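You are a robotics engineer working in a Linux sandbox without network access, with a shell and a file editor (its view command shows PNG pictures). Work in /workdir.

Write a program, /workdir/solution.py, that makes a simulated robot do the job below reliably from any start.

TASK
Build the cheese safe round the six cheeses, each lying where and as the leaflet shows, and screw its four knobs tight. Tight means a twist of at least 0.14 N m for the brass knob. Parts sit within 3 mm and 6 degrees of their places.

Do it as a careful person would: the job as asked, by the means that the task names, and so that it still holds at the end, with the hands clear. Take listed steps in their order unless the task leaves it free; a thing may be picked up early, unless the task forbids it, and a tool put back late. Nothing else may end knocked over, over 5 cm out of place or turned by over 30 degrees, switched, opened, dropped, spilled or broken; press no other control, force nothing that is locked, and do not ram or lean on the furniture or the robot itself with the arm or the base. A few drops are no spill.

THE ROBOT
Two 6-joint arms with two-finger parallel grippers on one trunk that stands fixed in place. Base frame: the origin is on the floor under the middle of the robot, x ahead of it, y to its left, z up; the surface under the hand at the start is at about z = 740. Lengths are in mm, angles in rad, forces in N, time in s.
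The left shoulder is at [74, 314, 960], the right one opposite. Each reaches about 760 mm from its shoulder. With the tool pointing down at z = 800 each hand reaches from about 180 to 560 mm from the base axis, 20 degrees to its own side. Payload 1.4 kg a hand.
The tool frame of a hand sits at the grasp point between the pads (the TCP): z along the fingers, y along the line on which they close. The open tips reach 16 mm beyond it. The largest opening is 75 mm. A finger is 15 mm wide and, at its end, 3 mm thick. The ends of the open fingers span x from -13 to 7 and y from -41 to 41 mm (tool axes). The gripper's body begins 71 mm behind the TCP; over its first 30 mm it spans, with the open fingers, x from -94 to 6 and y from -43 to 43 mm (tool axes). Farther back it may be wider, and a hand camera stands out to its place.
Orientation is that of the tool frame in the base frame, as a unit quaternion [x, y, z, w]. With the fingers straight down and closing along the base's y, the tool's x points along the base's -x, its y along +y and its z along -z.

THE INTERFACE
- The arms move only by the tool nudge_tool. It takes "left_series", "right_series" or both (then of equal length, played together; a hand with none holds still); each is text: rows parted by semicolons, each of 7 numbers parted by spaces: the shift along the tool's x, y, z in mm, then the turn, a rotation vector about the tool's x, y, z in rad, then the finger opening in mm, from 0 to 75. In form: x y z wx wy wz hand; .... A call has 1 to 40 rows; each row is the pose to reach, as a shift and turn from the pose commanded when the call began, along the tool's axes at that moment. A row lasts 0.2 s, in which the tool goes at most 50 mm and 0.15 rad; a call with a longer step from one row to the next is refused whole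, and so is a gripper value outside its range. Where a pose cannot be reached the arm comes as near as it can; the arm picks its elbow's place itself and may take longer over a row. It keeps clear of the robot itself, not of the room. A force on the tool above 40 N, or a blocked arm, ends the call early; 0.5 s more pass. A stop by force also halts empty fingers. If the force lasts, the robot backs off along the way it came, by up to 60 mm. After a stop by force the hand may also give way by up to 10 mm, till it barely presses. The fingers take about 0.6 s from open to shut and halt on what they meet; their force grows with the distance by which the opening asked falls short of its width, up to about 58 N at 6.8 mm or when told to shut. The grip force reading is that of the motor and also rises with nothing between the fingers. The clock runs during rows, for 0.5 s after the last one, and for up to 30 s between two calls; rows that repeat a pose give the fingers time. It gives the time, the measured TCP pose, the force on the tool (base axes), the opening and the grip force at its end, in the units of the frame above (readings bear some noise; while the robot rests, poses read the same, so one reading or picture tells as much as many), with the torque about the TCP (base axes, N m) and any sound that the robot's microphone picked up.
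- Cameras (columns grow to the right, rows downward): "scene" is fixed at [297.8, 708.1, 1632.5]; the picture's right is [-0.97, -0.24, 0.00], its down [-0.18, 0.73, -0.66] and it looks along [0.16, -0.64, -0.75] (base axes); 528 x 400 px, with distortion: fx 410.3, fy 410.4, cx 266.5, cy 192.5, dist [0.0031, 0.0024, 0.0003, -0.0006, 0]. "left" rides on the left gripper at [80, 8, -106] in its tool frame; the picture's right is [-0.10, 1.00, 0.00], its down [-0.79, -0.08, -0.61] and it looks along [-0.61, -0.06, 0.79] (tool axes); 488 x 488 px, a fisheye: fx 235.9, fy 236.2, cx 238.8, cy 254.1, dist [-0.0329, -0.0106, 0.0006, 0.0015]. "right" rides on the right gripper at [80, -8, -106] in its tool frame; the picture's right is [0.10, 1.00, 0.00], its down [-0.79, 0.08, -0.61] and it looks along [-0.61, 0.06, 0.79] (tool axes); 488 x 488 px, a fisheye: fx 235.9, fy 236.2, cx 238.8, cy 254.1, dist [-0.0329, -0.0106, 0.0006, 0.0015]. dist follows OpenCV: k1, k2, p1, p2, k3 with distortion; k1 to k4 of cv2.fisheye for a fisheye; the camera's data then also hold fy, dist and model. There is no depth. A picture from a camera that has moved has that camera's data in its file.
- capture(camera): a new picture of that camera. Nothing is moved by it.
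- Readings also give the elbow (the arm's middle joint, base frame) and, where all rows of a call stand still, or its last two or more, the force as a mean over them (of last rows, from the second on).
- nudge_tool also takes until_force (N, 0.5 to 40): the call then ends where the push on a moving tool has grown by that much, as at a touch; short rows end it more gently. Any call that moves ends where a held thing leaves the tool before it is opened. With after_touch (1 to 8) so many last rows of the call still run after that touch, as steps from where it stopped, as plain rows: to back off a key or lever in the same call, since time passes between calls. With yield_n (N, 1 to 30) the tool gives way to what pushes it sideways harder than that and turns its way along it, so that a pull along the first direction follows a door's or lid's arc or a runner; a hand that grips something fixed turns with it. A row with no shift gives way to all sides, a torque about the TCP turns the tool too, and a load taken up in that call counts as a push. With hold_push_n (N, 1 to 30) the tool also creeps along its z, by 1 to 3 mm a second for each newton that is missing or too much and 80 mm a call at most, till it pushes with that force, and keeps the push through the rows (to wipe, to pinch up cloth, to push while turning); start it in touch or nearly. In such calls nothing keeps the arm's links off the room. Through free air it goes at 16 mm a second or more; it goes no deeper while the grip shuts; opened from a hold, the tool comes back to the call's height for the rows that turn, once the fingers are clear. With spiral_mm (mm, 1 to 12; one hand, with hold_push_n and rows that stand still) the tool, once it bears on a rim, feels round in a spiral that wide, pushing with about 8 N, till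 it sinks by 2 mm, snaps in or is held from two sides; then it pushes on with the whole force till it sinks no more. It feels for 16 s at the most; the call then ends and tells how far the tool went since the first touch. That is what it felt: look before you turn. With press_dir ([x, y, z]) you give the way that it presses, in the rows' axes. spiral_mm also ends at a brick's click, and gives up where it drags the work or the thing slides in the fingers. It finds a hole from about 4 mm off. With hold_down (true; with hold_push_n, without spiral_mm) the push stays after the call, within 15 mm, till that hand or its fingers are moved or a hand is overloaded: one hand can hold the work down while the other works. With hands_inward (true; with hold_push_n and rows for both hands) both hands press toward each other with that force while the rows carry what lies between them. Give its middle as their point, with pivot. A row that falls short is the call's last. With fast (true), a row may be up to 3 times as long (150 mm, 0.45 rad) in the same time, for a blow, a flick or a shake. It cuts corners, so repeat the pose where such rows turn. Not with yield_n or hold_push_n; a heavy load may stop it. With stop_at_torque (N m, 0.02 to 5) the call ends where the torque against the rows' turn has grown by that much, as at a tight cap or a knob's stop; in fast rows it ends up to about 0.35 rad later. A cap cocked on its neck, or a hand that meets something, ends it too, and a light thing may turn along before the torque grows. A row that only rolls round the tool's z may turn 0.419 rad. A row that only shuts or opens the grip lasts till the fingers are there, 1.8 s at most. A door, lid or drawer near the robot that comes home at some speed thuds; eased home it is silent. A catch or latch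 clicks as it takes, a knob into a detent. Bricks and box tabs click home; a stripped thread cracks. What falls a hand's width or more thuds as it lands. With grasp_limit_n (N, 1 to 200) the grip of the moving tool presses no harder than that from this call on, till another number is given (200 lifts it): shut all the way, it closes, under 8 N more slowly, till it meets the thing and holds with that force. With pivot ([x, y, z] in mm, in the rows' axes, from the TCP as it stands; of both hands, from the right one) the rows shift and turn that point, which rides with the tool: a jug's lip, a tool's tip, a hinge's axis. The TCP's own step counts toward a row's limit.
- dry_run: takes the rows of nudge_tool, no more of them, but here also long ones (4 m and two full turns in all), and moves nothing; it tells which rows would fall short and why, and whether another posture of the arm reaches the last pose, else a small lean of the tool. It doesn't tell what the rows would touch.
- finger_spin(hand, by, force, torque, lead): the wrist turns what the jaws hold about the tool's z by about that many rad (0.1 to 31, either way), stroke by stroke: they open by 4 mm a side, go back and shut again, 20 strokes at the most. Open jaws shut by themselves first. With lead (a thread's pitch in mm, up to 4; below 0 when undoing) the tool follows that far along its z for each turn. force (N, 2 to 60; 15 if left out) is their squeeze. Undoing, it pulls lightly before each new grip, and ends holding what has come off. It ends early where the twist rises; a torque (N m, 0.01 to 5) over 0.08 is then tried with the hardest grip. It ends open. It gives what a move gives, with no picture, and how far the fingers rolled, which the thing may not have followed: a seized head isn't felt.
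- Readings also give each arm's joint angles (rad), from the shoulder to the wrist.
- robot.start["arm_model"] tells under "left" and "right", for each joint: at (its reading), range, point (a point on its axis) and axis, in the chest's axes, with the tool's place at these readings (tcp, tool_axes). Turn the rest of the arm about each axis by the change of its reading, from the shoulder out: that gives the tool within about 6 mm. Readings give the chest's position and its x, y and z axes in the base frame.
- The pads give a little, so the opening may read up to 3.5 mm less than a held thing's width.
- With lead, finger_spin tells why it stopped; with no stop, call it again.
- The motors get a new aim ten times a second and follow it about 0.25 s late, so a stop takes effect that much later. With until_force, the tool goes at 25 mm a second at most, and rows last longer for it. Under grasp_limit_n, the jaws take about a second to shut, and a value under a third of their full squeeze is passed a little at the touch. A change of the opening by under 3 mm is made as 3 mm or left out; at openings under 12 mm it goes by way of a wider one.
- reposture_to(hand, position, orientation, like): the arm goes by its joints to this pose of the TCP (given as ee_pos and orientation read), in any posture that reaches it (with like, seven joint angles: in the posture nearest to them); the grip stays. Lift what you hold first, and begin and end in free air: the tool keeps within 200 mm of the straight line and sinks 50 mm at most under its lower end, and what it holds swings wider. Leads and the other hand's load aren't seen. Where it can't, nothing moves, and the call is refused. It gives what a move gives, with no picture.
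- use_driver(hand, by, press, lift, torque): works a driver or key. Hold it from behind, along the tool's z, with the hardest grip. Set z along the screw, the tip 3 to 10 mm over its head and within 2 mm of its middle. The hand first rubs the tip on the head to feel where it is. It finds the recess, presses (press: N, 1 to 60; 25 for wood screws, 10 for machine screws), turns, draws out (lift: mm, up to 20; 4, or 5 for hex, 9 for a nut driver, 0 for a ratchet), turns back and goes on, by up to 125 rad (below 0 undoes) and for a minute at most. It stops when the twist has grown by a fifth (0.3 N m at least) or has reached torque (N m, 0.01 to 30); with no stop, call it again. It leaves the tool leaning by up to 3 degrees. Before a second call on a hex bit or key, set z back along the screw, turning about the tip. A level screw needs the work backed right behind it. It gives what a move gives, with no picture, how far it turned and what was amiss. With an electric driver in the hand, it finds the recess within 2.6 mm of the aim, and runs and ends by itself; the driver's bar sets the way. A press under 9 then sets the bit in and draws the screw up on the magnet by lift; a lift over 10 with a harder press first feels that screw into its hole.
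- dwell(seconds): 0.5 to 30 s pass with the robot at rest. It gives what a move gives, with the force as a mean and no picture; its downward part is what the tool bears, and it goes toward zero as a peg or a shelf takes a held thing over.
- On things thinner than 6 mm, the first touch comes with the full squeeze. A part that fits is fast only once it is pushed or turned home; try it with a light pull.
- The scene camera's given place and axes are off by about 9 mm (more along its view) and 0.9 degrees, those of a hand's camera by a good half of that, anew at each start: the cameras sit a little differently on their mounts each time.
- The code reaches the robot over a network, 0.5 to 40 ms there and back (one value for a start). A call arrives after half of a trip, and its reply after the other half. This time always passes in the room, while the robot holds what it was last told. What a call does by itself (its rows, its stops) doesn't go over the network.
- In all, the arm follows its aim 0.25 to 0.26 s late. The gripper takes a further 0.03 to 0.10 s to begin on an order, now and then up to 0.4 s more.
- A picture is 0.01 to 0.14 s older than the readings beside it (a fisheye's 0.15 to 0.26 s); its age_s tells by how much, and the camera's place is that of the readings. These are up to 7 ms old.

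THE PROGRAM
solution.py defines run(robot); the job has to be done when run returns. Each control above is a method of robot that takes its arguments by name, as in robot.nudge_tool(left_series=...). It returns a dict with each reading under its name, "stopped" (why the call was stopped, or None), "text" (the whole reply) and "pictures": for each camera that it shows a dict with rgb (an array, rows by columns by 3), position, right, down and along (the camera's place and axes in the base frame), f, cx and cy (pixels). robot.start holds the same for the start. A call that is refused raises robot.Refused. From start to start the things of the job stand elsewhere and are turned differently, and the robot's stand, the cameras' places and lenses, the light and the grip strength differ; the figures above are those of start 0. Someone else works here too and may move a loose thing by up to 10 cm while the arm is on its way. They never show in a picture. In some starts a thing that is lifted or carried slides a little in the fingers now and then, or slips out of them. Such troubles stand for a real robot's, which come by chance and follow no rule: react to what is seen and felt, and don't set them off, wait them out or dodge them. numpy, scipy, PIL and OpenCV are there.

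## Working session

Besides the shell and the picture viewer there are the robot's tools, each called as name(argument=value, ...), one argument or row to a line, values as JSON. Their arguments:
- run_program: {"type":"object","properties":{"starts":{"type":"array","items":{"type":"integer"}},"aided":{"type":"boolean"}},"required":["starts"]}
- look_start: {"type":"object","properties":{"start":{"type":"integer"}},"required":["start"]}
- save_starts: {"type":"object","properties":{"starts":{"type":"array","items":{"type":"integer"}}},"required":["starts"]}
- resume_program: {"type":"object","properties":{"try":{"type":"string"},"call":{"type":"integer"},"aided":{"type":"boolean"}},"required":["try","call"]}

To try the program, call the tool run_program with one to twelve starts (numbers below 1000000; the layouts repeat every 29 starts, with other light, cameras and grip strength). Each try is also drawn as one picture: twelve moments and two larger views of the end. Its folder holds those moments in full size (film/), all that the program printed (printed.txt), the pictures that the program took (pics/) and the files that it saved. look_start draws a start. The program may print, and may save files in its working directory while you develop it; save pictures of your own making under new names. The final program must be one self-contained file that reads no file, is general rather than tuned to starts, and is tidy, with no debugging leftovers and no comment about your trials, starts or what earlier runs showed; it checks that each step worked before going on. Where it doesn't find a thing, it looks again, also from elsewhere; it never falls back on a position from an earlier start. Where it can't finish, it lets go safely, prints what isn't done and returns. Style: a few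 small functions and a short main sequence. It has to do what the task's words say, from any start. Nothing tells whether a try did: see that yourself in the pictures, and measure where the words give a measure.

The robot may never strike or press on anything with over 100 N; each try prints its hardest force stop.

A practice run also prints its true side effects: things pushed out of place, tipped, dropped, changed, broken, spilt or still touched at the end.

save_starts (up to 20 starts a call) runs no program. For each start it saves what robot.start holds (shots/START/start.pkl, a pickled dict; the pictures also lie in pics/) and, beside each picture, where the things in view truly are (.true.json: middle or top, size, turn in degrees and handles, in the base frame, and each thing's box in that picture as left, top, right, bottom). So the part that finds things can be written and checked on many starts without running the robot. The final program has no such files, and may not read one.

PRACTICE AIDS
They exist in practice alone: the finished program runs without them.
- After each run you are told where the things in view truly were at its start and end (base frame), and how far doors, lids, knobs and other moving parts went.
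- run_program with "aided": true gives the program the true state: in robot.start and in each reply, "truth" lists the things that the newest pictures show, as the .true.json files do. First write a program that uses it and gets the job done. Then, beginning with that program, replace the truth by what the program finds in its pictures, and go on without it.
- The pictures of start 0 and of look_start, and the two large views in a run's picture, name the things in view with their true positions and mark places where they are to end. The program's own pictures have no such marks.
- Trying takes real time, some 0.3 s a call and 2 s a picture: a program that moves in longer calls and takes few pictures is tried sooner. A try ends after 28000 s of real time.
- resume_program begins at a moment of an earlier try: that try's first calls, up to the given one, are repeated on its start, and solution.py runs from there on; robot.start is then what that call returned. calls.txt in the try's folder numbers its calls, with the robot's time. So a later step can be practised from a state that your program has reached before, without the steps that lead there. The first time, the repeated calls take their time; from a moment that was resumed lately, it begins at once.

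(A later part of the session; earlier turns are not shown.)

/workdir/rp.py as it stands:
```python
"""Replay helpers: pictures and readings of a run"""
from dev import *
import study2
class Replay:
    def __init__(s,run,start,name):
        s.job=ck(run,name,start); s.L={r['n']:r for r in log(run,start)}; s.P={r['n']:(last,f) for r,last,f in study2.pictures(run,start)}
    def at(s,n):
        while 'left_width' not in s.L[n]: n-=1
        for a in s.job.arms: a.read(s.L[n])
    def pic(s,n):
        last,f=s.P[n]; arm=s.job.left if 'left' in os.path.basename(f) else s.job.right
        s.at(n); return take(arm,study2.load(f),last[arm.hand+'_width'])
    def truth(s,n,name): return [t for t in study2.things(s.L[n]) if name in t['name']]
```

```bash
cd /workdir && sed -n '1,260p' src/d_find.py
```

```text
# ---------------------------------------------------------------- finding things

CELL = 3.0
GRID = np.stack(np.meshgrid(np.arange(90, 880, CELL), np.arange(-760, 690, CELL), indexing="ij"), -1)
TURNS = {"knob": 12, "white": 12, "yellow": 12, "square": 4, "pyramid": 4, "heart": 1, "post": 1}  # else two look alike
NEAR_TURNS = {"post": 4, "post rack": 2, "panel rack": 2}  # so many turns look nearly alike
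FALLS = {  # how a thing can lie other than upright: tipped by so many degrees, after a turn by so many
    "knob": [(90, 0), (135, 0), (180, 0)], "white": [(90, 0)], "yellow": [(90, 0)], "square": [(90, 0)],
    "pyramid": [(113, 0), (180, 0)], "heart": [(90, 45), (90, 270)], "log": [(k * 180 / 7, 0) for k in range(2, 8)],
    "post": [(30, 0), (60, 0), (90, 0)]}
Guess = namedtuple("Guess", "pose sigma bonus")
Offer = namedtuple("Offer", "worth match kind guess pose")


def cells(P):
    """The cells of the grid under some points."""
    index = np.int32((P[..., :2] - GRID[0, 0]) / CELL + 0.5).clip(0, np.array(GRID.shape[:2]) - 1)
    return index[..., 0], index[..., 1]


def covered(things, T=None):
    """The cells under some things, or under one in another pose."""
    mask = np.zeros(GRID.shape[:2], np.uint8)
    for thing in things:
        corners = np.column_stack(cells(apply(thing.pose() if T is None else T, thing.shape.box))[::-1])
        cv2.fillConvexPoly(mask, cv2.convexHull(np.int32(corners)), 1)
    return mask > 0


def distances(mask):
    """How far each cell of the grid lies inside a mask."""
    return cv2.distanceTransform(np.uint8(mask), cv2.DIST_L2, 3) * CELL


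def heights(things):
    """A map of how high the table and the tops of some things are."""
    tops = np.full(GRID.shape[:2], TABLE)
    for thing in things:
        top = apply(thing.pose(), thing.shape.solids[0].rings[-1, 0])[2] if thing.kind in SLABS else thing.top()
        tops = np.maximum(tops, top * (distances(covered([thing])) > 5))
    return tops


def resting(shape, R=np.eye(3)):
    """The pose in which a turned shape touches the plane z = 0, with its middle over the origin."""
    return pose(-np.append((R @ shape.middle)[:2], (shape.cloud @ R[2]).min()), R)


def toppled(shape, T, ground):
    """A pose set down on uneven ground as it is, and, if that lowers it, tilted as far as it would fall."""
    turns = np.vstack([(0, 0), *(disc(a * DEG, n=16) for a in range(3, 41, 3))])
    poses = np.array([pose(apply(T, shape.middle), rot((a, b, 0)) @ T[:3, :3]) for a, b in turns]) @ pose(-shape.middle)
    P = placed(shape.cloud, poses)
    lift = (ground[cells(P)] - P[..., 2]).max(1)
    return [shifted(poses[k], lift[k] * EZ) for k in sorted({0, (lift + 4 * np.hypot(*turns.T)).argmin()})]


def painted(picture, bodies):
    """The paint of each pixel that these bodies or the other arm cover, the last on top; elsewhere 0."""
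    C, paints = picture.arm.camera.pose(), np.zeros(picture.raw.shape[:2], np.uint8)
    clouds = [(apply(inv(C) @ b.pose(), s.rings.reshape(-1, 3)), s.paint) for b in bodies for s in b.shape.solids]
    for arm in picture.arm.belief.arms:
        if arm is not picture.arm:
            centres, radius = link_balls(*arm.links()[:2])
            ball = radius * np.vstack([np.eye(3), -np.eye(3)])
            clouds += [(centre + ball, PAINT["vague"]) for centre in apply(inv(C), centres)]
    for X, paint in clouds:
        if np.linalg.norm(X.mean(0)) > 50 and X[:, 2].min() > -40:
            X = X[::len(X) // 40 + 1]
            pixels = picture.project((X[:, None] + X).reshape(-1, 3))
            cv2.fillConvexPoly(paints, cv2.convexHull(np.int32(pixels)), paint)
    return cv2.dilate(paints, np.ones((3, 3)))


def like_paint(tones, paint, shadow=np.zeros(6)):
    mean, sigma = np.split(TONES[paint] + shadow * (1, 1, 1, 0.5, 1, 1), 2, -1)
    return 1 / (1 + (np.sum(((tones - mean) / sigma / (1.8, 1.3, 1.3)) ** 2, -1) / 6) ** 2)


def like_table(tones, clear):
    """How much each pixel looks like the table, in the light or in shadow."""
    blues = tones[clear & (np.abs(tones[..., 1] + 0.3) < 0.12) & (tones[..., 0] > 4)]
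    light, blue, green = np.median(np.vstack([blues, TONES[PAINT["table"], :3]]), 0)
    dark = 10 / np.exp(tones[..., 0])
    misfit = ((np.maximum(tones[..., 1] - blue * (1 - dark + 10 / np.exp(light)), 0) / (0.08 + 0.3 * dark)) ** 2
              + ((tones[..., 2] - green) / (0.04 + 0.2 * dark)) ** 2
              + (np.maximum(tones[..., 0] - light, 0) / 0.25) ** 4)
    return 1 / (1 + (misfit / 4) ** 2)


def top_view(thing, rest):
    """Marks (x, y, height, paint) on a resting thing and its riders as seen from above, and on the table round it."""
    cloud = apply(rest, thing.shape.points)
    low, high = cloud.min(0)[:2] - 14, cloud.max(0)[:2] + 14
    step = np.clip((high - low).max() / 60, 1, 3)
    xy = np.stack(np.meshgrid(*(np.arange(a, b, step) for a, b in zip(low, high)), indexing="ij"), -1)
    height, paint = np.zeros(xy.shape[:2]), np.zeros(xy.shape[:2], np.uint8)
    rays = unit(np.dstack([xy, np.full(xy.shape[:2], -1e5)])).reshape(-1, 3)
    for part in thing.with_riders():
        T = inv(part.pose()) @ thing.pose() @ inv(rest)
        for solid in part.shape.solids:
            z = 1e5 + (solid.hit(apply(T, 1e5 * EZ), rays @ T[:3, :3].T)[0] * rays[:, 2]).reshape(height.shape)
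            paint[z > height], height = solid.paint, np.maximum(height, z)
    depth, away = (cv2.distanceTransform(np.uint8(m), cv2.DIST_L2, 3) * step for m in (paint > 0, paint == 0))
    marks, some = np.dstack([xy, np.round(height / 8) * 8, paint]), np.random.default_rng(0).permutation
    rim = (depth > 2) & ((depth < 10) | (paint == PAINT["mat"]) | (height > 100))
    rim &= (paint != PAINT["hole"]) & (paint != PAINT["vague"]) & ((paint != PAINT["brass"]) | (height.max() < 100))
    inside = np.vstack([some(marks[(paint == p) & rim])[:60] for p in np.unique(paint[rim])])
    around = some(marks[(away > 3) & (away < 9)])[:50]
    around[:, 2] = np.round(min(cloud[:, 2].max(), 56) / 12) * 8
    return ([(x, y, z, int(p)) for x, y, z, p in group] for group in (inside, around))


class Overhead:
    """Maps from above: how much each spot, at a given height, looks like a given paint in some pictures.

    Known things are left out, but for slabs that something may lie on: where these are bare, they count as table.
    """

    def __init__(self, pictures):
        bodies = pictures[0].arm.belief.bodies()
        standing = [b for b in bodies if not isinstance(b.parent, Linkage)]
        slabs = [b for b in standing if b.kind in SLABS]
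        self.ground, self.tops, self.views, self.maps = heights(slabs), heights(standing), [], {}
        for picture in pictures:
            C, tones = picture.recall().arm.camera.pose(), picture.tones(picture.rgb)
            clear = picture.shows(np.moveaxis(np.indices(tones.shape[:2]), 0, 2))
            clear &= painted(picture, [b for b in bodies if b not in slabs]) == 0
            paints = painted(picture, sorted(slabs, key=Frame.top))
            like_slab = np.minimum(1.5 * like_paint(tones, paints), 0.85) * (paints > 0)
            bare = np.maximum(like_table(tones, clear), like_slab)
            self.views.append((picture, C, np.float32(np.dstack([tones, bare, clear]))))

    def likeness(self, paint, height):
        if (paint, height) not in self.maps:
            total, weights = 0.005 * (paint == PAINT["table"]), 0.01
            P = np.dstack([GRID, self.ground + height])
            shadow = shade(self.views[0][0].arm.belief, P)
            for picture, C, layers in self.views:
                X = np.float32(apply(inv(C), P))
                far, seen = np.linalg.norm(X, axis=2), cv2.remap(layers, np.float32(picture.project(X)), None, 1)
                weight, table = seen[..., 4] * (350 / far) ** 3 * (C[2, 3] - TABLE) / far, seen[..., 3]
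                like = (1.4 * table if paint == PAINT["table"]
                        else (1 - table ** 2) * like_paint(seen[..., :3], paint, shadow))
                total, weights = total + weight * like, weights + weight
            self.maps[paint, height] = np.float32(np.minimum(total / weights, 1))
        return self.maps[paint, height]

    def table_top(self, things):
        """Where the table's top is, with all that lies on it."""
        seen = cv2.morphologyEx(np.uint8(self.likeness(PAINT["table"], 0) > 0.5), cv2.MORPH_OPEN, np.ones((3, 3)))
        _, labels, stats, _ = cv2.connectedComponentsWithStats(seen)
        top = (labels == 1 + stats[1:, -1].argmax()) | covered(things)
        ends = top[:, np.abs(GRID[0, :, 1]) > 470].sum(1)  # between the ends, the robot's stand is as blue as the table
        top[:np.flatnonzero(ends[:100] < ends[100:150].mean() / 2).max(initial=0) + 1] = top[:, [0, -1]] = False
        return cv2.morphologyEx(np.pad(np.uint8(top), 20), cv2.MORPH_CLOSE, np.ones((35, 35)))[20:-20, 20:-20] > 0

    def candidates(self, thing, allowed, count, fall=(0, 0)):
        """The poses at which the maps look most like the thing, upright or fallen, and how much they do."""
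        rest = resting(thing.shape, rot(fall[0] * DEG * EY) @ rot(fall[1] * DEG * EZ))
        inside, around = top_view(thing, rest)
        folds = 1 if fall[0] % 180 else TURNS.get(thing.kind, 2)
        yaws = np.arange(0, 360 / folds if folds < 12 else 1, 4 if thing.shape.size > 120 else 12) * DEG

        def match(marks, yaw):
            total = np.zeros(np.add(GRID.shape[:2], 120), np.float32)
            for x, y, height, paint in marks:
                i, j = 60 - np.round(rot(yaw * EZ)[:2, :2] @ (x, y) / CELL).astype(int)
                total[i:i + len(GRID), j:j + GRID.shape[1]] += self.likeness(paint, height)
            return total[60:-60, 60:-60] / len(marks)
        scores = np.empty((len(yaws), *allowed.shape), np.float32)
        for k, yaw in enumerate(yaws):
            scores[k] = (match(inside, yaw) * match(around, yaw)) ** 2 * allowed
        for _ in range(count):
            k, i, j = np.unravel_index(scores.argmax(), scores.shape)
            if scores[k, i, j] > 0.02:
                yield flat(*GRID[i, j], self.ground[i, j], yaws[k]) @ rest, scores[k, i, j]
            turn = np.abs(np.angle(np.exp(1j * folds * (yaws - yaws[k])))) / folds
            scores[turn < 0.5, max(i - 5, 0):i + 6, max(j - 5, 0):j + 7] = 0

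    def standing(self, thing, count, sigma=lying(3, 5), table=None):
        """Guesses at where a thing stands upright on the table, or on the given part of it."""
        others = [t for t in thing.belief.things if t.known and t.parent is None]
        table = self.table_top(others) if table is None else table
        inside = np.cumsum(table.any(1))[:, None] > 10 if thing.kind in SLABS else distances(table) > 15
        found = self.candidates(thing, inside & ~covered(others) & (GRID[..., 0] > TRUNK[1, 0] - 5), count + 3)
        return [Guess(T, sigma, 0.3 * likeness) for T, likeness in found]

    def anywhere(self, thing, count, allowed):
        """Guesses at where and how a thing has come to lie."""
        falls = [(0, 0)] + FALLS.get(thing.kind, [])
        found = [option for fall in falls for option in self.candidates(thing, allowed, count, fall)]
        guesses, last = [], thing.trail[-1]
        found += [(flat(*(last[:2, 3] + aside), 0, yaw_of(last)), 0) for aside in [0, *disc(10, n=6)]]
        gentle = thing.kind in CHEESES and last[2, 2] > 0.85 and last[2, 3] < TABLE + 30  # too low a fall to tip it
        for T, likeness in found:
            bonus = 0.1 * likeness - (0.03 + 0.05 * gentle) * (T[2, 2] < 0.9)
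            poses = toppled(thing.shape, T, self.tops)
            if likeness or not poses[1:]:
                guesses.append(Guess(T if likeness else poses[0], lying(4, 6), bonus))
            if poses[1:]:
                guesses += [Guess(leaning, spread(4, 4, 4, 8, 8, 6), bonus - 0.04) for leaning in poses]
        return guesses


def panel_signs(picture, P):
    """How much a picture speaks for a wooden frame, and for gauze, at some points, beyond what known things explain."""
    C = picture.recall().arm.camera.pose()
    uv, sight = picture.project(apply(inv(C), P)).reshape(len(P), -1, 2), P.reshape(-1, 3) - C[:3, 3]
    warm = np.clip(picture.tones(picture.colours(uv))[..., 1].ravel() / 0.3 - 1, 0, 1)
    depth, paint, _ = cast_rays(picture, unit(sight))
    seen = (depth + 6 > np.linalg.norm(sight, axis=1)) & picture.shows(uv).ravel()
    frame = warm * (2.1 - (TONES[paint, 1] > 0.15)) - 1
    gauze = (1 - warm) * (0.55 + 0.7 * (TONES[paint, 1] > 0.3)) - 0.5
    return np.reshape(seen * [frame, gauze], (2, *P.shape[:3]))


def panel_guesses(panel, pictures, spot, step=5, rim=21):
    """Guesses at how a panel stands, leans or lies round a spot."""
    P = np.moveaxis(np.mgrid[0:230:step, -270:270:step, -270:270:step], 0, 3)[..., ::-1] + (*spot[:2], TABLE + 4)
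    signs, options, guesses = np.float32(np.mean([panel_signs(picture, P) for picture in pictures], 0)), [], []
    rings = [rect(panel.shape.high[0] - inset, PANEL_HEIGHT / 2 - inset) for inset in (7, 24)]
    marks = np.array([np.vstack(np.linspace(ring, np.roll(ring, 1, 0), 5, False)) @ (EX, EZ) for ring in rings])
    for yaw, tilt, roll in itertools.product(range(0, 360, 6), range(0, 91, 10), (0, 12, -12, 45, -45, 90)):
        R = rot(yaw * DEG * EZ) @ rot(tilt * DEG * EX) @ rot(roll * DEG * EY)
        offsets = np.round(marks @ R.T / step).astype(int)[..., ::-1]
        half = np.array([offsets[..., 0].max(), rim, rim])
        score = sum(layer[tuple(map(slice, half + offset, offset - half - 1))]
                    for layer, ring in zip(signs, offsets) for offset in ring) / len(marks[0]) - 0.03 * bool(roll)
        T = pose(P[tuple(np.unravel_index(score.argmax(), score.shape) + half)], R) @ pose(-panel.shape.middle)
        options.append(Guess(T, spread(4, 4, 4, 5, 5, 4), 0.3 * score.max()))
    for option in sorted(options, key=lambda guess: -guess.bonus)[:200]:
        if option.bonus > 0.06 and all(np.hypot(*np.multiply(gap(g.pose, option.pose), (1, 60))) > 10 for g in guesses):
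            guesses.append(option)
    return guesses[:30]


def grooves_turn(picture, post):
    """By how many quarters a standing post is turned beyond what is believed, going by the dark notches in its top."""
    sides = np.array([post.pose() @ flat(0, 0, 0, k * np.pi / 2) for k in range(4)])
    P = placed(np.array([(10, y, POST_HEIGHT) for y in (-9, 0, 9)]), inv(picture.arm.camera.pose()) @ sides)
    notched = np.clip(tone(picture.colours(picture.project(P)))[..., 0] @ (0.5, -1, 0.5), 0, 1)
    notched[np.linalg.norm(P[:, 1], axis=1).argmax()] = 0.5  # the stud hides the far side
    return np.argmax(notched + np.roll(notched, -1))


def try_pose(thing, guess, pictures):
    """Fits a thing from a guessed pose in the pictures that show it best, and tells how well it matched."""
    T, group, worth = guess.pose, thing.with_riders(), []
    thing.put(None, T, guess.sigma, flat(*apply(T, thing.shape.middle)[:2], T[2, 3], yaw_of(T)))
    for picture in pictures:
        far = np.linalg.norm(picture.recall().arm.camera.pose()[:3, 3] - T[:3, 3])
        worth.append(edges_in_view(picture, group) / far ** 2)
    best = [pictures[i] for i in np.argsort(worth)[::-1][:3 if pictures[5:] else 5] if worth[i] > 0]
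    effort = (12, 12) if guess.sigma[0] > 10 else (7, 5)
    return overall([score for picture in best for score in fit(picture.recall(), group, *effort).values()])
```

```bash
cd /workdir && sed -n '260,311p' src/d_find.py; sed -n '1,150p' src/b_shapes.py
```

```text
def buried(thing):
    """The share of a thing that would lie inside others."""
    P = apply(thing.pose(), thing.shape.points - 3 * (thing.shape.left + thing.shape.right))[::4]
    others = [t for t in thing.belief.things if t.known and not t.rides_on(thing)]
    return np.mean(np.any([t.shape.distance(apply(inv(t.pose()), P)) < 0 for t in others] + [P[:, 2] < TABLE - 4], 0))


def offers_for(thing, guesses, pictures):
    """How well each guess turns out, the best first; the belief stays as it was."""
    belief, offers = thing.belief, []
    for guess in guesses:
        saved = belief.mean.copy(), belief.cov.copy()
        match = try_pose(thing, guess, pictures) * (buried(thing) < 0.45)
        offers.append(Offer(match + guess.bonus, match, thing.kind, guess, thing.pose()))
        (belief.mean, belief.cov), thing.known = saved, False
    return sorted(offers, key=lambda offer: -offer.worth)


def improved(thing, offers, pictures):
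    """Tries the best offers again, turned and shifted, for things that look nearly the same then."""
    def variants(offers, asides):
        return [o.guess._replace(pose=o.pose @ flat(*aside, 0, 2 * np.pi * k / n))
                for o in offers for aside in asides for k in range(n)]
    n = NEAR_TURNS.get(thing.kind, 0)
    for step in range(5 * bool(n and offers)):
        before = offers[0]
        guesses = variants(offers[:1], disc(14, n=6)) if step > 1 else variants(offers[:4 - 2 * step], [(0, 0)])
        offers = sorted(offers + offers_for(thing, guesses, pictures), key=lambda offer: -offer.worth)
        if step and offers[0].match > 0.7 or step > 1 and offers[0].worth < before.worth + 0.02:
            break
    return offers


def find(things, pictures, least, guesser=Overhead.standing, **options):
    """Looks for things in some pictures; the best matches claim their places first."""
    for thing in things:
        thing.known = False
    if not things or not pictures:
        return
    overhead, offers = Overhead(pictures), []
    for kind in dict.fromkeys(t.kind for t in things):
        thing, *more = [t for t in things if t.kind == kind]
        guesses = guesser(overhead, thing, 1 + len(more), **options)
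        offers += improved(thing, offers_for(thing, guesses, pictures), pictures)
    for offer in sorted(offers, key=lambda offer: -offer.worth):
        thing = next((t for t in things if t.kind == offer.kind and not t.known), None)
        rivals = [t.middle() for t in things[0].belief.things if t.known and (t in things or t.kind == offer.kind)]
        middle = apply(offer.pose, SHAPES[offer.kind].middle)
        if thing and offer.match > least and all(np.linalg.norm(p - middle) > 19 for p in rivals):
            try_pose(thing, offer.guess, pictures)
    note("  offers", [(o.kind, round(o.match, 2), o.pose[:3, 3].round(), round(np.arccos(o.pose[2, 2] * .99999) / DEG), round(yaw_of(o.pose) / DEG)) for o in sorted(offers, key=lambda o: -o[0])[:5] if len(things) < 4])
# ---------------------------------------------------------------- shapes

# The tone of a top face (log brightness, log red over blue, greenness), then how much each of these varies.
PAINTS = {
    "table": (4.75, -0.25, 0.02, 0.45, 0.12, 0.04), "marble": (5.33, 0.1, 0.02, 0.3, 0.11, 0.04),
    "mat": (5.15, 0.68, 0.21, 0.3, 0.2, 0.07), "hole": (3.9, 0.35, 0.05, 0.6, 0.4, 0.1),
    "pine": (4.85, 0.8, 0.11, 0.42, 0.25, 0.06), "teak": (4.3, 1.2, 0.03, 0.42, 0.33, 0.12),
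    "brass": (4.4, 1.2, 0.33, 0.7, 0.4, 0.15), "white": (5.45, 0.13, 0.03, 0.3, 0.13, 0.04),
    "yellow": (5.0, 1.2, 0.39, 0.35, 0.28, 0.08), "orange": (5.05, 1.05, 0.2, 0.35, 0.28, 0.07),
    "grey": (5.15, 0.09, 0.01, 0.3, 0.11, 0.04), "black": (3.6, 0.2, 0.02, 0.55, 0.25, 0.07),
    "vague": (4.7, 0.2, 0.04, 0.6, 0.5, 0.1)}
PAINT = {name: i for i, name in enumerate(PAINTS)}
TONES = np.array(list(PAINTS.values()))


def rect(a, b, x=0.0, y=0.0):
    return np.array([(-a, -b), (a, -b), (a, b), (-a, b)]) + (x, y)


def disc(r, x=0.0, y=0.0, n=20):
    a = np.arange(n) * 2 * np.pi / n
    return np.column_stack([np.cos(a), np.sin(a)]) * r * (1 + 3.3 / n ** 2) + (x, y)


def rounded(a, r):
    arcs = [k * np.pi / 2 + np.linspace(np.pi, 1.5 * np.pi, 4) for k in range(4)]
    return np.vstack([c + r * np.column_stack([np.cos(t), np.sin(t)]) for c, t in zip(rect(a - r, a - r), arcs)])


class Solid:
    """A body lofted through counter-clockwise outlines at rising heights; one outline alone makes a marking."""

    def __init__(self, paint, *levels, at=np.eye(4)):
        self.paint = PAINT[paint]
        self.rings = apply(at, [np.column_stack([outline, np.full(len(outline), z)]) for z, outline in levels])
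        self.up = at[:3, 2]
        corners = self.rings.reshape(-1, 3)
        hull = ConvexHull(corners if len(levels) > 1 else np.vstack([corners, corners - 0.1 * self.up]))
        self.planes = hull.equations[np.unique(hull.equations.round(3) + 0.0, axis=0, return_index=True)[1]]
        self.centre = (corners.min(0) + corners.max(0)) / 2
        self.radius = np.linalg.norm(corners - self.centre, axis=1).max()

    def edges(self):
        """Start, end, and the normals of the faces on the left and on the right of each edge."""
        ring, after = self.rings, np.roll(self.rings, -1, 1)
        walls = unit(np.cross(after[1:] - ring[:-1], ring[1:] - after[:-1]))
        cap = np.broadcast_to(self.up, ring[:1].shape)
        faces = np.concatenate([-cap, walls, cap])
        around = np.stack([ring, after, faces[1:], faces[:-1]], 2).reshape(-1, 4, 3)
        upward = np.stack([ring[:-1], ring[1:], np.roll(walls, 1, 1), walls], 2).reshape(-1, 4, 3)
        edges = np.concatenate([around, upward])
        return edges[np.sum(np.cross(edges[:, 2], edges[:, 3]) * (edges[:, 1] - edges[:, 0]), 1) > -1e-6]

    def distance(self, P):
        return (P @ self.planes[:, :3].T + self.planes[:, 3]).max(-1)

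    def hit(self, origin, rays):
        """How far each ray goes till it meets the body's hull, and the normal there."""
        along = rays @ self.planes[:, :3].T + 1e-12
        t = -(self.planes[:, :3] @ origin + self.planes[:, 3]) / along
        entry = np.where(along < 0, t, -np.inf)
        near = entry.max(1)
        met = (near > 0) & (near < np.where(along > 0, t, np.inf).min(1))
        return np.where(met, near, np.inf), self.planes[entry.argmax(1), :3]


def prism(paint, outline, low, high):
    return Solid(paint, (low, outline), (high, outline))


class Shape:
    """Solids with points spread along their edges."""

    def __init__(self, solids, step=4.0, sharp=0.8, least=1):
        self.solids, rows = solids, []
        for k, solid in enumerate(solids):
            for a, b, left, right in solid.edges():
                length = np.linalg.norm(b - a)
                n = max(int(length / step), least * (length > 1.4))
                rows += [(*(a + (b - a) * (i + 0.5) / n), *unit(b - a), *left, *right, k) for i in range(n)]
        rows = np.array(rows)
        for k, solid in enumerate(solids):
            aside = 0.4 * (rows[:, 6:9] - rows[:, 9:12])
            seam = np.minimum(solid.distance(rows[:, :3] + aside), solid.distance(rows[:, :3] - aside)) < 0
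            same = [j != k and solids[j].paint == solid.paint for j in rows[:, 12].astype(int)]
            rows = rows[~(seam & same)]
        self.points, self.along, self.left, self.right = (rows[:, i:i + 3] for i in (0, 3, 6, 9))
        self.solid, self.crease = rows[:, 12].astype(int), np.sum(self.left * self.right, 1) < sharp
        self.paint = np.array([s.paint for s in solids])[self.solid]
        self.low, self.high = self.points.min(0), self.points.max(0)
        self.middle, self.size = (self.low + self.high) / 2, max(self.high - self.low)
        self.box = np.array([*itertools.product(*zip(self.low, self.high))])
        cloud = np.vstack([s.rings.reshape(-1, 3) for s in solids] + [self.points])
        self.cloud = cloud[np.unique(cloud // 5, axis=0, return_index=True)[1]]

    def distance(self, P):
        return np.min([s.distance(P) for s in self.solids if len(s.rings) > 1], 0)


CORNERS = rect(100.0, 75.0)
BASE_TOP, SHELF_TOP, RACK_TOP, POST_RACK_TOP = 24, 56, 20, 22
POST_HEIGHT, TENON, STUD, PANEL_HEIGHT, ROOF_THICK = 110, 15, 22, 108, 10
POST_SLOTS, PANEL_SLOTS = (-75, -25, 25, 75), (-57, -19, 19, 57)


def base_shape():
    return Shape([prism("marble", rect(120, 95), 0, BASE_TOP)]
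                 + [Solid("hole", (BASE_TOP + 0.1, rect(8.8, 8.8, *corner))) for corner in CORNERS]
                 + [Solid("mat", (BASE_TOP + 0.2, disc(24.9, x, n=28))) for x in (-52.3, 0, 52.3)], 5)


def post_shape(a=13, groove=4.9, floor=6.8):
    blocks = ((-a, -a, floor, floor), (floor, -a, a, -groove), (-a, floor, -groove, a), (groove, groove, a, a))
    return Shape([prism("teak", [(x, y), (X, y), (X, Y), (x, Y)], 0, POST_HEIGHT) for x, y, X, Y in blocks]
                 + [prism("teak", rect(7.5, 7.5), -TENON, 0),
                    prism("brass", disc(2.9, n=10), POST_HEIGHT, POST_HEIGHT + STUD)], 3.5)


def panel_shape(half, bar=13, stile=14):
    return Shape([prism("pine", rect(stile / 2, 4, s * (half - stile / 2)), 0, PANEL_HEIGHT) for s in (-1, 1)]
                 + [prism("pine", rect(half - stile, 4), z, z + bar) for z in (0, PANEL_HEIGHT - bar)]
                 + [prism("vague", rect(half - stile, 0.3), bar, PANEL_HEIGHT - bar)], 5, least=4)


def shelf_shape(under=SHELF_TOP - 11.6):
    return Shape([prism("pine", rect(85, 6.75, 0, y), under, SHELF_TOP) for y in np.linspace(-53.25, 53.25, 4)]
                 + [prism("pine", rect(4.75, 60, x), under, SHELF_TOP) for x in (-80.25, 80.25)]
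                 + [prism("pine", rect(5, 5, *corner), 0, under) for corner in rect(80, 55)], 5)


def roof_shape():
    return Shape([prism("teak", rect(116, 91), 0, ROOF_THICK),
                  Solid("pine", (ROOF_THICK, disc(11.8)), (34.4, disc(11.8)), (37, disc(9.2)))]
                 + [Solid("hole", (ROOF_THICK + 0.1, disc(4.5, *corner, n=12))) for corner in CORNERS], 5)


def drum(paint, r, height, foot=3.0):
    return Solid(paint, (0, disc(r - foot)), (foot, disc(r)), (height - 4, disc(r)), (height, disc(r - 4)))


def knob_shape():
    return Shape([drum("brass", 11, 22, 0.5), Solid("hole", (0.1, disc(3.3, n=10)), at=pose(R=DOWN))], 3)


def square_shape():
    face, side = rounded(20, 3.5), rounded(23, 6.5)
    return Shape([Solid("orange", (0, face), (3, side), (21.3, side), (24.3, face))], 3)


def pyramid_shape():
```

```bash
cd /workdir && cat dev.py | head -70; cat src/x_log.py | head -75; sed -n '/^class Picture/,/^def cast_rays/p' src/c_belief.py
```

```text
import glob, pickle, json, os, sys, time
from tools import montage
for f in sorted(glob.glob('/workdir/src/[a-h]_*.py')): exec(compile(open(f).read(),f,'exec'))
np.set_printoptions(precision=2,suppress=True,linewidth=170)
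def start(s): return pickle.load(open('/workdir/shots/%d/start.pkl'%s,'rb'))
def log(run,s='*'): return pickle.load(open(glob.glob('/workdir/runs/%03d_start%s/log.pkl'%(run,s))[0],'rb'))
def cam_pose(p): return pose(p["position"], np.column_stack([p["right"], p["down"], p["along"]]))
def truth(s):
    T=[]
    for f in glob.glob('/workdir/shots/%d/pics/*.true.json'%(s%29)):
        for t in json.load(open(f))['things']:
            if not any(u['name']==t['name'] and np.linalg.norm(np.subtract(u['centre'],t['centre']))<3 for u in T): T.append(t)
    return T
def reading(r,h):
    T=fk(SIDE[h],np.delete(r[h+'_joint angles'],2)); T[:3,3]=r[h+'_ee_pos']; return T
def world(r):
    b=Belief(); arms={}
    for h in SIDE:
        T=reading(r,h); arms[h]=Linkage(b,SIDE[h],ik(SIDE[h],T),inv(T)@cam_pose(r['pictures'][h]))
    return b,arms
def take(arm,p,w=75.0):
    arm.set_reading(ik(arm.side,cam_pose(p)@inv(arm.mount)),w); return Picture(p,arm)
def overlay(pic,bodies,scale=3,box=None,found=True):
    im=(255*(pic.raw[...,::-1]/255.)**.75).astype(np.uint8)
    if box is None: box=(0,0,488,488)
    x0,y0,x1,y1=box
    im=cv2.resize(im[y0:y1,x0:x1],None,fx=scale,fy=scale,interpolation=cv2.INTER_CUBIC)
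    for b,(i,s) in visible_edges(pic,bodies).items():
        uv,n,J=edge_geometry(pic,b,i); o,w=search_edges(pic,uv,n,s,np.full(len(i),.7))
        for p,ww in zip(uv,w):
            cv2.circle(im,tuple((((p-(x0,y0)+.5)*scale-.5)*16).astype(int)),16 if scale<5 else 24,(0,255,0) if ww>.5 else (0,0,255),-1,cv2.LINE_AA,4)
    return im[::-1,::-1].copy()
def crop(pic,body,bodies=None,size=480):
    uv=pic.project(apply(inv(pic.arm.camera.pose())@body.pose(),body.shape.points)); c=(uv.min(0)+uv.max(0))/2; r=int(min(243,(uv.max(0)-uv.min(0)).max()/2+6))
    c=np.clip(c,r,488-r).astype(int)
    im=overlay(pic,bodies or [body],size/(2*r),(c[0]-r,c[1]-r,c[0]+r,c[1]+r)); return cv2.resize(im,(size,size))
KIND={'short gauze panel':'short','marble base':'base','wooden roof':'roof','round white cheese':'white','log cheese':'log','slatted shelf':'shelf','heart cheese':'heart','long gauze panel':'long','grooved post':'post','pyramid cheese':'pyramid','round yellow cheese':'yellow','square cheese':'square'}
def true_pose(t):
    k=KIND[t['name']]; return flat(*t['centre'][:2],t['foot_top_z'][0]+(TENON if k=='post' else 0),t['yaw']*DEG)
def from_truth(b,T):
    for t in T:
        k=KIND[t['name']]; b.things.append(Frame(b,k).put(None,true_pose(t),lying(.6,.5) if k not in('post','short','long') else spread(.6,.6,1.5,.5,.5,.5)))
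    for k,ns in (('post rack',('post',)),('panel rack',('short','long'))):
        P=[t.pose() for t in b.things if t.kind in ns]
        if len(P)==4: b.things.append(Frame(b,k).put(None,flat(*np.mean(P,0)[:2,3],TABLE,yaw_of(P[0])),lying(1,.6)))
def shots(L):
    last=L[0]
    for r in L:
        if 'left_width' in r: last=r
        for h,p in r.get('pictures',{}).items():
            if h in SIDE: yield h,p,last
def retake(arms,h,p,last):
    for o in SIDE:
        if o!=h: arms[o].set_reading(ik(SIDE[o],reading(last,o)),last[o+'_width'])
    return take(arms[h],p,last[h+'_width'])
def pixel_rays(pic,uv):
    d=(uv-pic.centre)/pic.focal; r=np.linalg.norm(d,axis=-1)+1e-9; t=r.copy()
    for _ in range(6): t=r/np.polyval([*pic.dist[::-1],1],t*t)
    return np.concatenate([d*(np.sin(t)/r)[...,None],np.cos(t)[...,None]],-1)
def paint_samples(pic):
    uv=np.stack(np.meshgrid(np.arange(0,488,2.),np.arange(0,340,2.)),-1); C=pic.arm.camera.pose()
    R=pixel_rays(pic,uv).reshape(-1,3)@C[:3,:3].T; d,p,u=cast_rays(pic,R); X=C[:3,3]+R*d[:,None]
    code=(p*3+np.where(u>.9,0,np.where(abs(u)<.35,1,2))).reshape(uv.shape[:2]).astype(np.uint8); k=np.ones((3,3),np.uint8)
    ok=((cv2.erode(code,k)==cv2.dilate(code,k))&pic.shows(uv)).ravel()&(d<600)&((p!=0)|((X[:,0]>330)&(X[:,0]<700)&(X[:,1]>-550)&(X[:,1]<450)))
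    return code.ravel()[ok],tone(pic.rgb[:340:2,::2]).reshape(-1,3)[ok]
def log(run,s='*'):
    L=pickle.load(open(glob.glob('/workdir/runs/%03d_start%s/log.pkl'%(run,s))[0],'rb'))
    for r in L:
        for p in r.get('pictures',{}).values():
            if p['rgb'].ndim<3: p['rgb']=cv2.imdecode(p['rgb'],1)


import pickle, time, os, io, json
class Spy:
    def __init__(s, robot, n=0): s.r, s.start, s.Refused, s.log, s.n = robot, robot.start, robot.Refused, [robot.start], n
    def __getattr__(s, name):
        def call(**kw):
            s.n += 1
            r = getattr(s.r, name)(**kw); k = dict(r, call=name, args=kw, n=s.n)
            k.pop("pictures", None)
            if "t" in r: Spy.t = r["t"]
            if r.get("stopped") or "out of reach" in r.get("text", ""): note("!!", r.get("stopped"), [l for l in r["text"].split("\n") if "reach" in l])
            s.log.append(k); s.last = r; return r
        return call
Spy.t, Spy.robot = 0, None
T0 = time.time()
np.set_printoptions(precision=2, suppress=True, linewidth=200)
def note(*a):
    with open("notes.txt", "a") as f:
        f.write("[%4d %5.0f] " % (Spy.robot.n, Spy.t) + " ".join(str(round(float(x), 2) if isinstance(x, (float, np.floating)) else x) for x in a) + "\n")
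Picture.__getstate__ = lambda s: {k: v for k, v in s.__dict__.items() if k != "rgb"}
Picture.__setstate__ = lambda s, d: s.__dict__.update(d, rgb=cv2.GaussianBlur(d["raw"].astype(np.float32), (0, 0), 0.6))
class Dump(pickle.Pickler):
    def persistent_id(s, o):
        if isinstance(o, Spy): return "robot"
        if isinstance(o, dict) and "left_ee_pos" in o and "pictures" in o: return "start"
        if isinstance(o, Shape): return "shape:" + next(k for k, v in SHAPES.items() if v is o)
        if isinstance(o, type) and globals().get(o.__name__) is o and o.__module__ == Spy.__module__: return "class:" + o.__name__
class Load(pickle.Unpickler):
    def persistent_load(s, k):
        return Spy.robot if k == "robot" else getattr(Spy.robot, "start", None) if k == "start" else SHAPES[k[6:]] if k.startswith("shape:") else globals()[k[6:]]
def checkpoint(job, name):
    import gzip; name = name.replace("#", str(Spy.robot.n))
    with gzip.open("ck_%s.pkl" % name, "wb", 1) as f: Dump(f).dump((Spy.robot.n, job))
    note("CHECKPOINT", name)
def restore(path):
    import gzip
    n, job = Load(gzip.open(path, "rb")).load()
    if Spy.robot: Spy.robot.n = n
    job.map_room(job.table)
    for arm in job.arms:
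        arm.__dict__.setdefault("blocked", []); arm.__dict__.setdefault("overrun", np.zeros(3)); arm.__dict__.setdefault("held_width", arm.width)
        if not hasattr(arm, "trim"):
            b = job.belief; arm.trim = b.add((1.5, 1.5, 1.5)); i = np.arange(len(b.mean)); f = arm.foot.index.start
            i[f:f + 3], i[arm.trim] = i[arm.trim].copy(), i[f:f + 3].copy(); b.mean, b.cov = b.mean[i], b.cov[np.ix_(i, i)]
    for t in job.things: t.__dict__.setdefault("trail", []); t.__dict__.setdefault("losses", 0)
    if not hasattr(job, "slots"):
        job.rack = job.things[4]; job.site = job.base.pose(); job.rack_home = job.rack.pose()
        job.slots = {t: [(t.parent, t.local())] for t in job.things if t.parent in job.things[3:5]}
        job.unchecked, job.checks, job.askew, job.tight = set(), Counter(), set(), set()
    return job
def snap(picture, bodies):
    os.makedirs("snaps", exist_ok=True)
    rows = []
    for b, (i, s) in visible_edges(picture, bodies, True).items():
        uv, nrm, J = edge_geometry(picture, b, i); o, w = search_edges(picture, uv, nrm, s, np.full(len(i), .7))
        rows.append((b.kind, uv.astype(np.float32), w.astype(np.float16)))
    pickle.dump((cv2.imencode(".jpg", picture.raw[..., ::-1], [1, 95])[1], rows), open("snaps/%04d.pkl" % Spy.robot.n, "wb"))
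def brief(T):
    return np.append(T[:3, 3], rotvec(T[:3, :3]) / DEG).round(1)
def run(robot):
    conf = json.load(open("/workdir/tmp/conf.json"))
    Spy.robot = robot = Spy(robot)
    try:
        job = restore(conf["load"]) if conf.get("load") else None
        experiment(robot, job)
    except Exception:
        import traceback; note(traceback.format_exc())
    finally:
        pickle.dump(robot.log[1:], open("log.pkl", "wb")); note("real time", time.time() - T0, "cpu", time.process_time(), "MB", __import__("resource").getrusage(0).ru_maxrss // 1024)
def print(*a): note("PRINT", *a) if not str(a[0]).startswith("Trouble") else 0
class Picture:
    """A fisheye picture, with the readings of both arms at its time."""

    def __init__(self, data, arm):
        self.arm, self.readings = arm, [(a.q, a.width) for a in arm.belief.arms]
        self.focal, self.centre = np.array([data["f"], data["fy"]]), np.array([data["cx"] + 1.3, data["cy"] + 0.3])
        self.dist, self.raw = data["dist"], data["rgb"]
        self.rgb = cv2.GaussianBlur(self.raw.astype(np.float32), (0, 0), 0.6)
        tones = tone(self.rgb[20:230:3, 60:430:3]).reshape(-1, 3)
        arm.tints.append(np.percentile(tones[tones[:, 0] >= np.median(tones[:, 0]), 1], 20))
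        self.cast = np.array([0, np.median(arm.tints) + 0.29, 0])

    def recall(self):
        """Sets the arms' models as they stood for this picture."""
        for arm, reading in zip(self.arm.belief.arms, self.readings):
            arm.set_reading(*reading)
        return self

    def project(self, X):
        r = np.hypot(X[..., 0], X[..., 1]) + 1e-9
        angle = np.arctan2(r, X[..., 2])
        bent = angle * np.polyval([*self.dist[::-1], 1], np.minimum(angle, 1.5) ** 2)
        return X[..., :2] * (bent / r)[..., None] * self.focal + self.centre

    @staticmethod
    def shows(uv):
        return np.linalg.norm(uv - 243.5, axis=-1) < 233

    def tones(self, rgb):
        return tone(rgb) - self.cast * np.clip((252 - rgb.max(-1, keepdims=True)) / 20, 0, 1)

    def colours(self, uv):
        return cv2.remap(self.rgb, uv.astype(np.float32), None, cv2.INTER_CUBIC).clip(0, 255)


def cast_rays(picture, rays, owner=None, solid=None):
```

```bash
cd /workdir && sed -n '70,140p' dev.py | cut -c1-220; ls tmp/*.py | tr '\n' ' '; echo; grep -l "ck_look\|'look" tmp/*.py *.py; grep -h "SEARCH knob.*close" runs/05[0-6]_start*/notes.txt | awk '{print int(($NF+22)/45)*45}' | sort -n | uniq -c | head; for r in 050 051 052 053 054 055 056; do echo $r $(ls runs/${r}_start*/pics 2>/dev/null | wc -l) $(ls runs/${r}_start*/ck_look* 2>/dev/null | wc -l); done
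```

```text
            if p['rgb'].ndim<3: p['rgb']=cv2.imdecode(p['rgb'],1)
    return L
exec(compile(open('/workdir/src/x_log.py').read(),'x_log','exec'))
del print; sys.tracebacklimit=-4 if 0 else 8
def note(*a):
    if "offers" not in str(a[0]) or os.environ.get("V"): print(*[round(float(x), 2) if isinstance(x, (float, np.floating)) else x for x in a])
def rdir(run,s='*'): return glob.glob('/workdir/runs/%03d_start%s'%(run,s))[0]
def ck(run,name,s='*'): return restore(rdir(run,s)+'/ck_%s.pkl'%name)
def snaps(run,ns,s='*',cols=3,size=520,kinds=None,dots=True,half=None):
    ims=[]
    for n in ns:
        j,rows=pickle.load(open(rdir(run,s)+'/snaps/%04d.pkl'%n,'rb')); im=(255*(cv2.imdecode(j,1)/255.)**.7).astype(np.uint8)
        sel=[r[1] for r in rows if (r[0] in kinds if kinds else not r[0].startswith('finger'))] or [np.array([[0,0],[487,487.]])]
        uv=np.vstack(sel); c=(uv.min(0)+uv.max(0))/2; r=half or int(min(243,(uv.max(0)-uv.min(0)).max()/2+25)); c=np.clip(c,r,488-r).astype(int); k=size/(2*r)
        im=cv2.resize(im[c[1]-r:c[1]+r,c[0]-r:c[0]+r],(size,size),interpolation=cv2.INTER_CUBIC)
        for kind,uv,w in rows*dots:
            for p,ww in zip(uv,w): cv2.circle(im,tuple((((p-c+r+.5)*k-.5)*16).astype(int)),18,(0,255,0) if ww>.5 else (0,0,255),-1,cv2.LINE_AA,4)
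        ims.append(im[::-1,::-1].copy())
    montage(ims,cols,labels=ns)
def plan_view(job,k=.6):
    im=np.where(job.table[...,None],(90,60,40),(20,20,20)).astype(np.uint8); im=cv2.resize(im,None,fx=3*k,fy=3*k,interpolation=0)
    for t in sorted([t for t in job.things if t.known],key=lambda t:t.pose()[2,3]+t.shape.high[2]):
        P=cv2.convexHull(((apply(t.pose(),t.shape.cloud)[:,1::-1]-GRID[0,0,::-1])*k).astype(np.int32)); cv2.polylines(im,[P],True,(255,255,255),1)
    im=im[::-1,::-1].copy()
    for t in job.things:
        if t.known and t.kind in SMALL:
            p=(t.pose()[1::-1,3]-GRID[0,0,::-1])*k; cv2.putText(im,t.kind[:2],(int(im.shape[1]-p[0]-7),int(im.shape[0]-p[1]+3)),0,.35,(0,255,255),1)
    return im
def snaps2(items,cols=4,size=380,half=55,dy=-5,dots=True):
    ims=[]
    for run,s,n in items:
        j,rows=pickle.load(open(rdir(run,s)+'/snaps/%04d.pkl'%n,'rb')); im=(255*(cv2.imdecode(j,1)/255.)**.7).astype(np.uint8)
        uv=np.vstack([r[1] for r in rows if r[0].startswith('finger')]); cc=np.array([uv[uv[:,1]<uv[:,1].min()+8,0].mean(),uv[:,1].min()+dy]).astype(int); r=half; k=size/(2*r)
        im=cv2.resize(im[cc[1]-r:cc[1]+r,cc[0]-r:cc[0]+r],(size,size),interpolation=cv2.INTER_CUBIC)
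        for kind,uv,w in rows*dots:
            for p,ww in zip(uv,w): cv2.circle(im,tuple((((p-cc+r+.5)*k-.5)*16).astype(int)),18,(0,255,0) if ww>.5 else (0,0,255),-1,cv2.LINE_AA,4)
        ims.append(im[::-1,::-1].copy())
    montage(ims,cols,labels=[i[2] for i in items])
tmp/a.py tmp/acc.py tmp/b_shapes_vague.py tmp/c2.py tmp/c3.py tmp/cal.py tmp/cases.py tmp/drops.py tmp/e.py tmp/e1.py tmp/endcheck.py tmp/ff.py tmp/final.py tmp/final_057.py tmp/fing.py tmp/fm.py tmp/gz.py tmp/he.py tmp/hh.py tmp/hh2.py tmp/km.py tmp/kn.py tmp/leaf.py tmp/leaf2.py tmp/lean.py tmp/lk.py tmp/looks.py tmp/pc.py tmp/pk.py tmp/pk2.py tmp/pk3.py tmp/pk4.py tmp/pt.py tmp/sl.py tmp/t.py tmp/t1.py tmp/t10.py tmp/t2.py tmp/t3.py tmp/t4.py tmp/t5.py tmp/t6.py tmp/t7.py tmp/t8.py tmp/t9.py tmp/tone.py tmp/tr.py tmp/zoom.py 
tmp/lk.py
tmp/pc.py
tmp/t1.py
tmp/t6.py
tmp/t7.py
tmp/t8.py
    126 0
     23 90
      1 135
      2 180
050 0 28
051 0 39
052 0 20
053 5127 79
054 4939 70
055 6495 280
056 5163 40
```

```bash
cd /workdir && cat tmp/lk.py | cut -c1-240; grep -H "SEARCH knob.*close" runs/05[0-6]_start*/notes.txt | awk '$NF>120' | cut -c1-170; grep -c "knob won't go in" runs/05[0-6]_start*/notes.txt | grep -v ":0"
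```

```text
"""lk.py run start call kind x y close: repeat the find of a look_for"""
import sys; sys.path.insert(0,'/workdir')
from rp import *
import dev
out=[]
dev.note=lambda *a: out.append(' '.join(str(x) for x in a).replace('np.float64','').replace('array',''))
dev.snap=dev.checkpoint=lambda *a:0
dev.brief=lambda T:np.append(T[:3, 3], rotvec(T[:3, :3]) / DEG).round(1)
def redo(run,s,n):
    N=open(rdir(run,s)+'/notes.txt').read().split('\n')
    l=[x for x in N if x.startswith('[%4d'%n) and 'SEARCH' in x][0]; kind=l[13:].split('[')[0][7:].strip(); spot=np.array(l[13:].split('[')[1].split(']')[0].split(),float); close='close' in l
    R=Replay(run,s,'look%d'%n); job=R.job
    cand=[t for t in job.all(kind) if not t.known] or sorted(job.all(kind),key=lambda t:np.linalg.norm(t.middle()-spot))
    thing=sorted(job.all(kind),key=lambda t:np.linalg.norm(t.middle()-spot)+1e4*(not t.known))[0] if close else cand[0]
    cnt=5 if close and kind=='log' else 2+(close or kind in PANELS)
    ns=[m for m in sorted(R.P) if m<=n][-cnt:]; pics=[R.pic(m) for m in ns]
    dev.view=lambda *a:(p.recall() for p in pics)
    out.clear(); t=time.process_time()
    try: look_for(job,thing,spot,close)
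    except Trouble as e: out.append('TROUBLE %s'%e)
    return R,thing,pics,time.process_time()-t
if __name__=='__main__':
    for n in sys.argv[3:]:
        R,thing,pics,t=redo(int(sys.argv[1]),sys.argv[2],int(n)); print(n,round(t),' '.join(out[0].split())[:300]); print('   ',out[-1])
        if thing.known and os.environ.get("V"):
          for p in pics: print([np.round(p.tones(p.colours(p.recall().project(apply(inv(p.arm.camera.pose()),thing.middle()+d))[None,None]))[0,0],2) for d in ((0,0,0),(-8,0,0),(8,0,0),(-18,0,0),(18,0,0))])
runs/051_start133/notes.txt:[  38   104] SEARCH knob [426. 305. 751.] close
runs/051_start133/notes.txt:[  50   129] SEARCH knob [424. 294. 751.] close
runs/051_start133/notes.txt:[  62   156] SEARCH knob [420. 293. 751.] close
runs/054_start159/notes.txt:[ 861  1539] SEARCH knob [488. -87. 751.] close
runs/054_start159/notes.txt:[ 885  1605] SEARCH knob [489. -91. 751.] close
runs/054_start159/notes.txt:[ 896  1644] SEARCH knob [287.  44. 901.] close
runs/054_start159/notes.txt:[ 916  1704] SEARCH knob [408.   1. 896.] close
runs/054_start159/notes.txt:[ 930  1748] SEARCH knob [295. 618. 751.] close
runs/054_start159/notes.txt:[ 942  1784] SEARCH knob [433.  40. 902.] close
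runs/054_start159/notes.txt:[ 958  1832] SEARCH knob [ 122. -588.  751.] close
runs/054_start159/notes.txt:[ 970  1881] SEARCH knob [489. -86. 751.] close
runs/055_start159/notes.txt:[ 986  1971] SEARCH knob [418. 287. 771.] close
runs/055_start159/notes.txt:[ 999  2025] SEARCH knob [289.  42. 901.] close
runs/055_start159/notes.txt:[1012  2073] SEARCH knob [353. 140. 751.] close
runs/055_start159/notes.txt:[1025  2127] SEARCH knob [294. 618. 751.] close
runs/055_start159/notes.txt:[1045  2206] SEARCH knob [284.  46. 901.] close
runs/055_start159/notes.txt:[1057  2252] SEARCH knob [276. 598. 753.] close
runs/055_start159/notes.txt:[1084  2331] SEARCH knob [480. -84. 751.] close
runs/055_start159/notes.txt:[1111  2428] SEARCH knob [405. 313. 767.] close
runs/055_start168/notes.txt:[ 911  1605] SEARCH knob [ 639. -194.  751.] close
runs/055_start168/notes.txt:[ 925  1650] SEARCH knob [ 462. -163.  896.] close
runs/055_start168/notes.txt:[ 937  1694] SEARCH knob [ 330. -245.  751.] close
runs/055_start168/notes.txt:[ 951  1748] SEARCH knob [385.  56. 751.] close
runs/055_start168/notes.txt:[ 975  1840] SEARCH knob [584.  67. 772.] close
runs/055_start168/notes.txt:[ 989  1885] SEARCH knob [509. -47. 902.] close
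runs/055_start168/notes.txt:[1003  1932] SEARCH knob [516. -42. 898.] close
runs/055_start168/notes.txt:[1015  1973] SEARCH knob [501. 216. 751.] close
runs/055_start168/notes.txt:[1029  2018] SEARCH knob [516. -42. 896.] close
runs/055_start168/notes.txt:[1041  2060] SEARCH knob [503. 234. 773.] close
runs/055_start168/notes.txt:[1599  2796] SEARCH knob [ 530. -340.  751.] close [ 528.5 -339.4  762.3   -1.4 -180.     0. ] 179.97
runs/055_start168/notes.txt:[1627  2880] SEARCH knob [ 423. -509.  753.] close [ 419.8 -500.9  760.8   96.6  103.9  -40. ] 134.97
runs/055_start171/notes.txt:[ 913  1840] SEARCH knob [ 222. -447.  751.] close
runs/055_start171/notes.txt:[ 926  1885] SEARCH knob [442.  52. 896.] close [ 495.5   44.9  762.     3.5 -180.     0. ] 180.0
runs/055_start174/notes.txt:[1147  2130] SEARCH knob [475. 290. 773.] close
runs/055_start174/notes.txt:[1159  2168] SEARCH knob [462. 318. 772.] close
runs/055_start174/notes.txt:[1177  2234] SEARCH knob [361.  66. 895.] close
runs/055_start174/notes.txt:[1192  2294] SEARCH knob [456.  11. 898.] close
runs/055_start174/notes.txt:[1206  2352] SEARCH knob [ 495. -213.  751.] close
runs/055_start174/notes.txt:[1220  2401] SEARCH knob [365.  58. 908.] close
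runs/055_start174/notes.txt:[1233  2453] SEARCH knob [530. 243. 753.] close
runs/055_start174/notes.txt:[1245  2497] SEARCH knob [368. 614. 751.] close
runs/055_start174/notes.txt:[1259  2541] SEARCH knob [370.  64. 900.] close
runs/055_start174/notes.txt:[1272  2588] SEARCH knob [ 471. -145.  896.] close
runs/055_start174/notes.txt:[1301  2708] SEARCH knob [474. 287. 773.] close
runs/055_start174/notes.txt:[1313  2746] SEARCH knob [465. 323. 766.] close
runs/055_start175/notes.txt:[ 974  1720] SEARCH knob [417. 185. 773.] close
runs/055_start192/notes.txt:[1034  1974] SEARCH knob [322.  44. 903.] close
runs/055_start192/notes.txt:[1046  2015] SEARCH knob [ 383. -153.  896.] close
runs/055_start192/notes.txt:[1059  2062] SEARCH knob [511. -81. 896.] close
runs/055_start192/notes.txt:[1072  2110] SEARCH knob [325.  51. 902.] close
runs/055_start192/notes.txt:[1100  2228] SEARCH knob [ 405. -142.  913.] close
runs/055_start192/notes.txt:[1114  2281] SEARCH knob [327.  53. 899.] close
runs/055_start192/notes.txt:[1128  2338] SEARCH knob [325.  49. 902.] close
runs/055_start192/notes.txt:[1141  2379] SEARCH knob [491. -53. 896.] close
runs/055_start192/notes.txt:[1155  2435] SEARCH knob [ 363. -159.  901.] close
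runs/055_start192/notes.txt:[1184  2548] SEARCH knob [ 407. -147.  913.] close
runs/055_start192/notes.txt:[1196  2591] SEARCH knob [ 404. -143.  911.] close
runs/055_start192/notes.txt:[1210  2648] SEARCH knob [326.  51. 899.] close
runs/055_start192/notes.txt:[1223  2690] SEARCH knob [493. -54. 896.] close
runs/055_start192/notes.txt:[1237  2742] SEARCH knob [ 356. -138.  893.] close
runs/055_start192/notes.txt:[1250  2785] SEARCH knob [ 272. -535.  751.] close
runs/055_start192/notes.txt:[1263  2823] SEARCH knob [709. 136. 751.] close
runs/055_start192/notes.txt:[1292  2942] SEARCH knob [ 404. -146.  914.] close
runs/055_start192/notes.txt:[1304  2984] SEARCH knob [ 410. -141.  908.] close
runs/055_start192/notes.txt:[1318  3041] SEARCH knob [325.  50. 902.] close
runs/055_start192/notes.txt:[1331  3083] SEARCH knob [501. -37. 896.] close
runs/055_start192/notes.txt:[1345  3138] SEARCH knob [272. -89. 751.] close
runs/055_start192/notes.txt:[1373  3248] SEARCH knob [ 409. -143.  912.] close
runs/055_start192/notes.txt:[1385  3290] SEARCH knob [ 409. -139.  911.] close
runs/055_start192/notes.txt:[1399  3348] SEARCH knob [324.  53. 905.] close
runs/055_start192/notes.txt:[1412  3389] SEARCH knob [492. -54. 896.] close
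runs/055_start192/notes.txt:[1425  3438] SEARCH knob [ 428. -152.  892.] close
runs/055_start192/notes.txt:[1453  3549] SEARCH knob [ 410. -144.  912.] close
runs/055_start192/notes.txt:[1466  3596] SEARCH knob [ 375. -142.  904.] close
runs/055_start192/notes.txt:[1479  3644] SEARCH knob [324.  51. 903.] close
runs/055_start192/notes.txt:[1491  3689] SEARCH knob [ 272. -115.  751.] close
runs/055_start192/notes.txt:[1504  3732] SEARCH knob [489. -56. 896.] close
runs/055_start192/notes.txt:[1533  3850] SEARCH knob [ 411. -143.  912.] close
runs/055_start192/notes.txt:[1545  3893] SEARCH knob [ 409. -146.  911.] close
runs/055_start192/notes.txt:[1559  3950] SEARCH knob [325.  50. 902.] close
runs/055_start192/notes.txt:[1572  3992] SEARCH knob [494. -56. 896.] close
runs/053_start149/notes.txt:3
runs/053_start152/notes.txt:3
runs/055_start168/notes.txt:3
runs/055_start172/notes.txt:3
```

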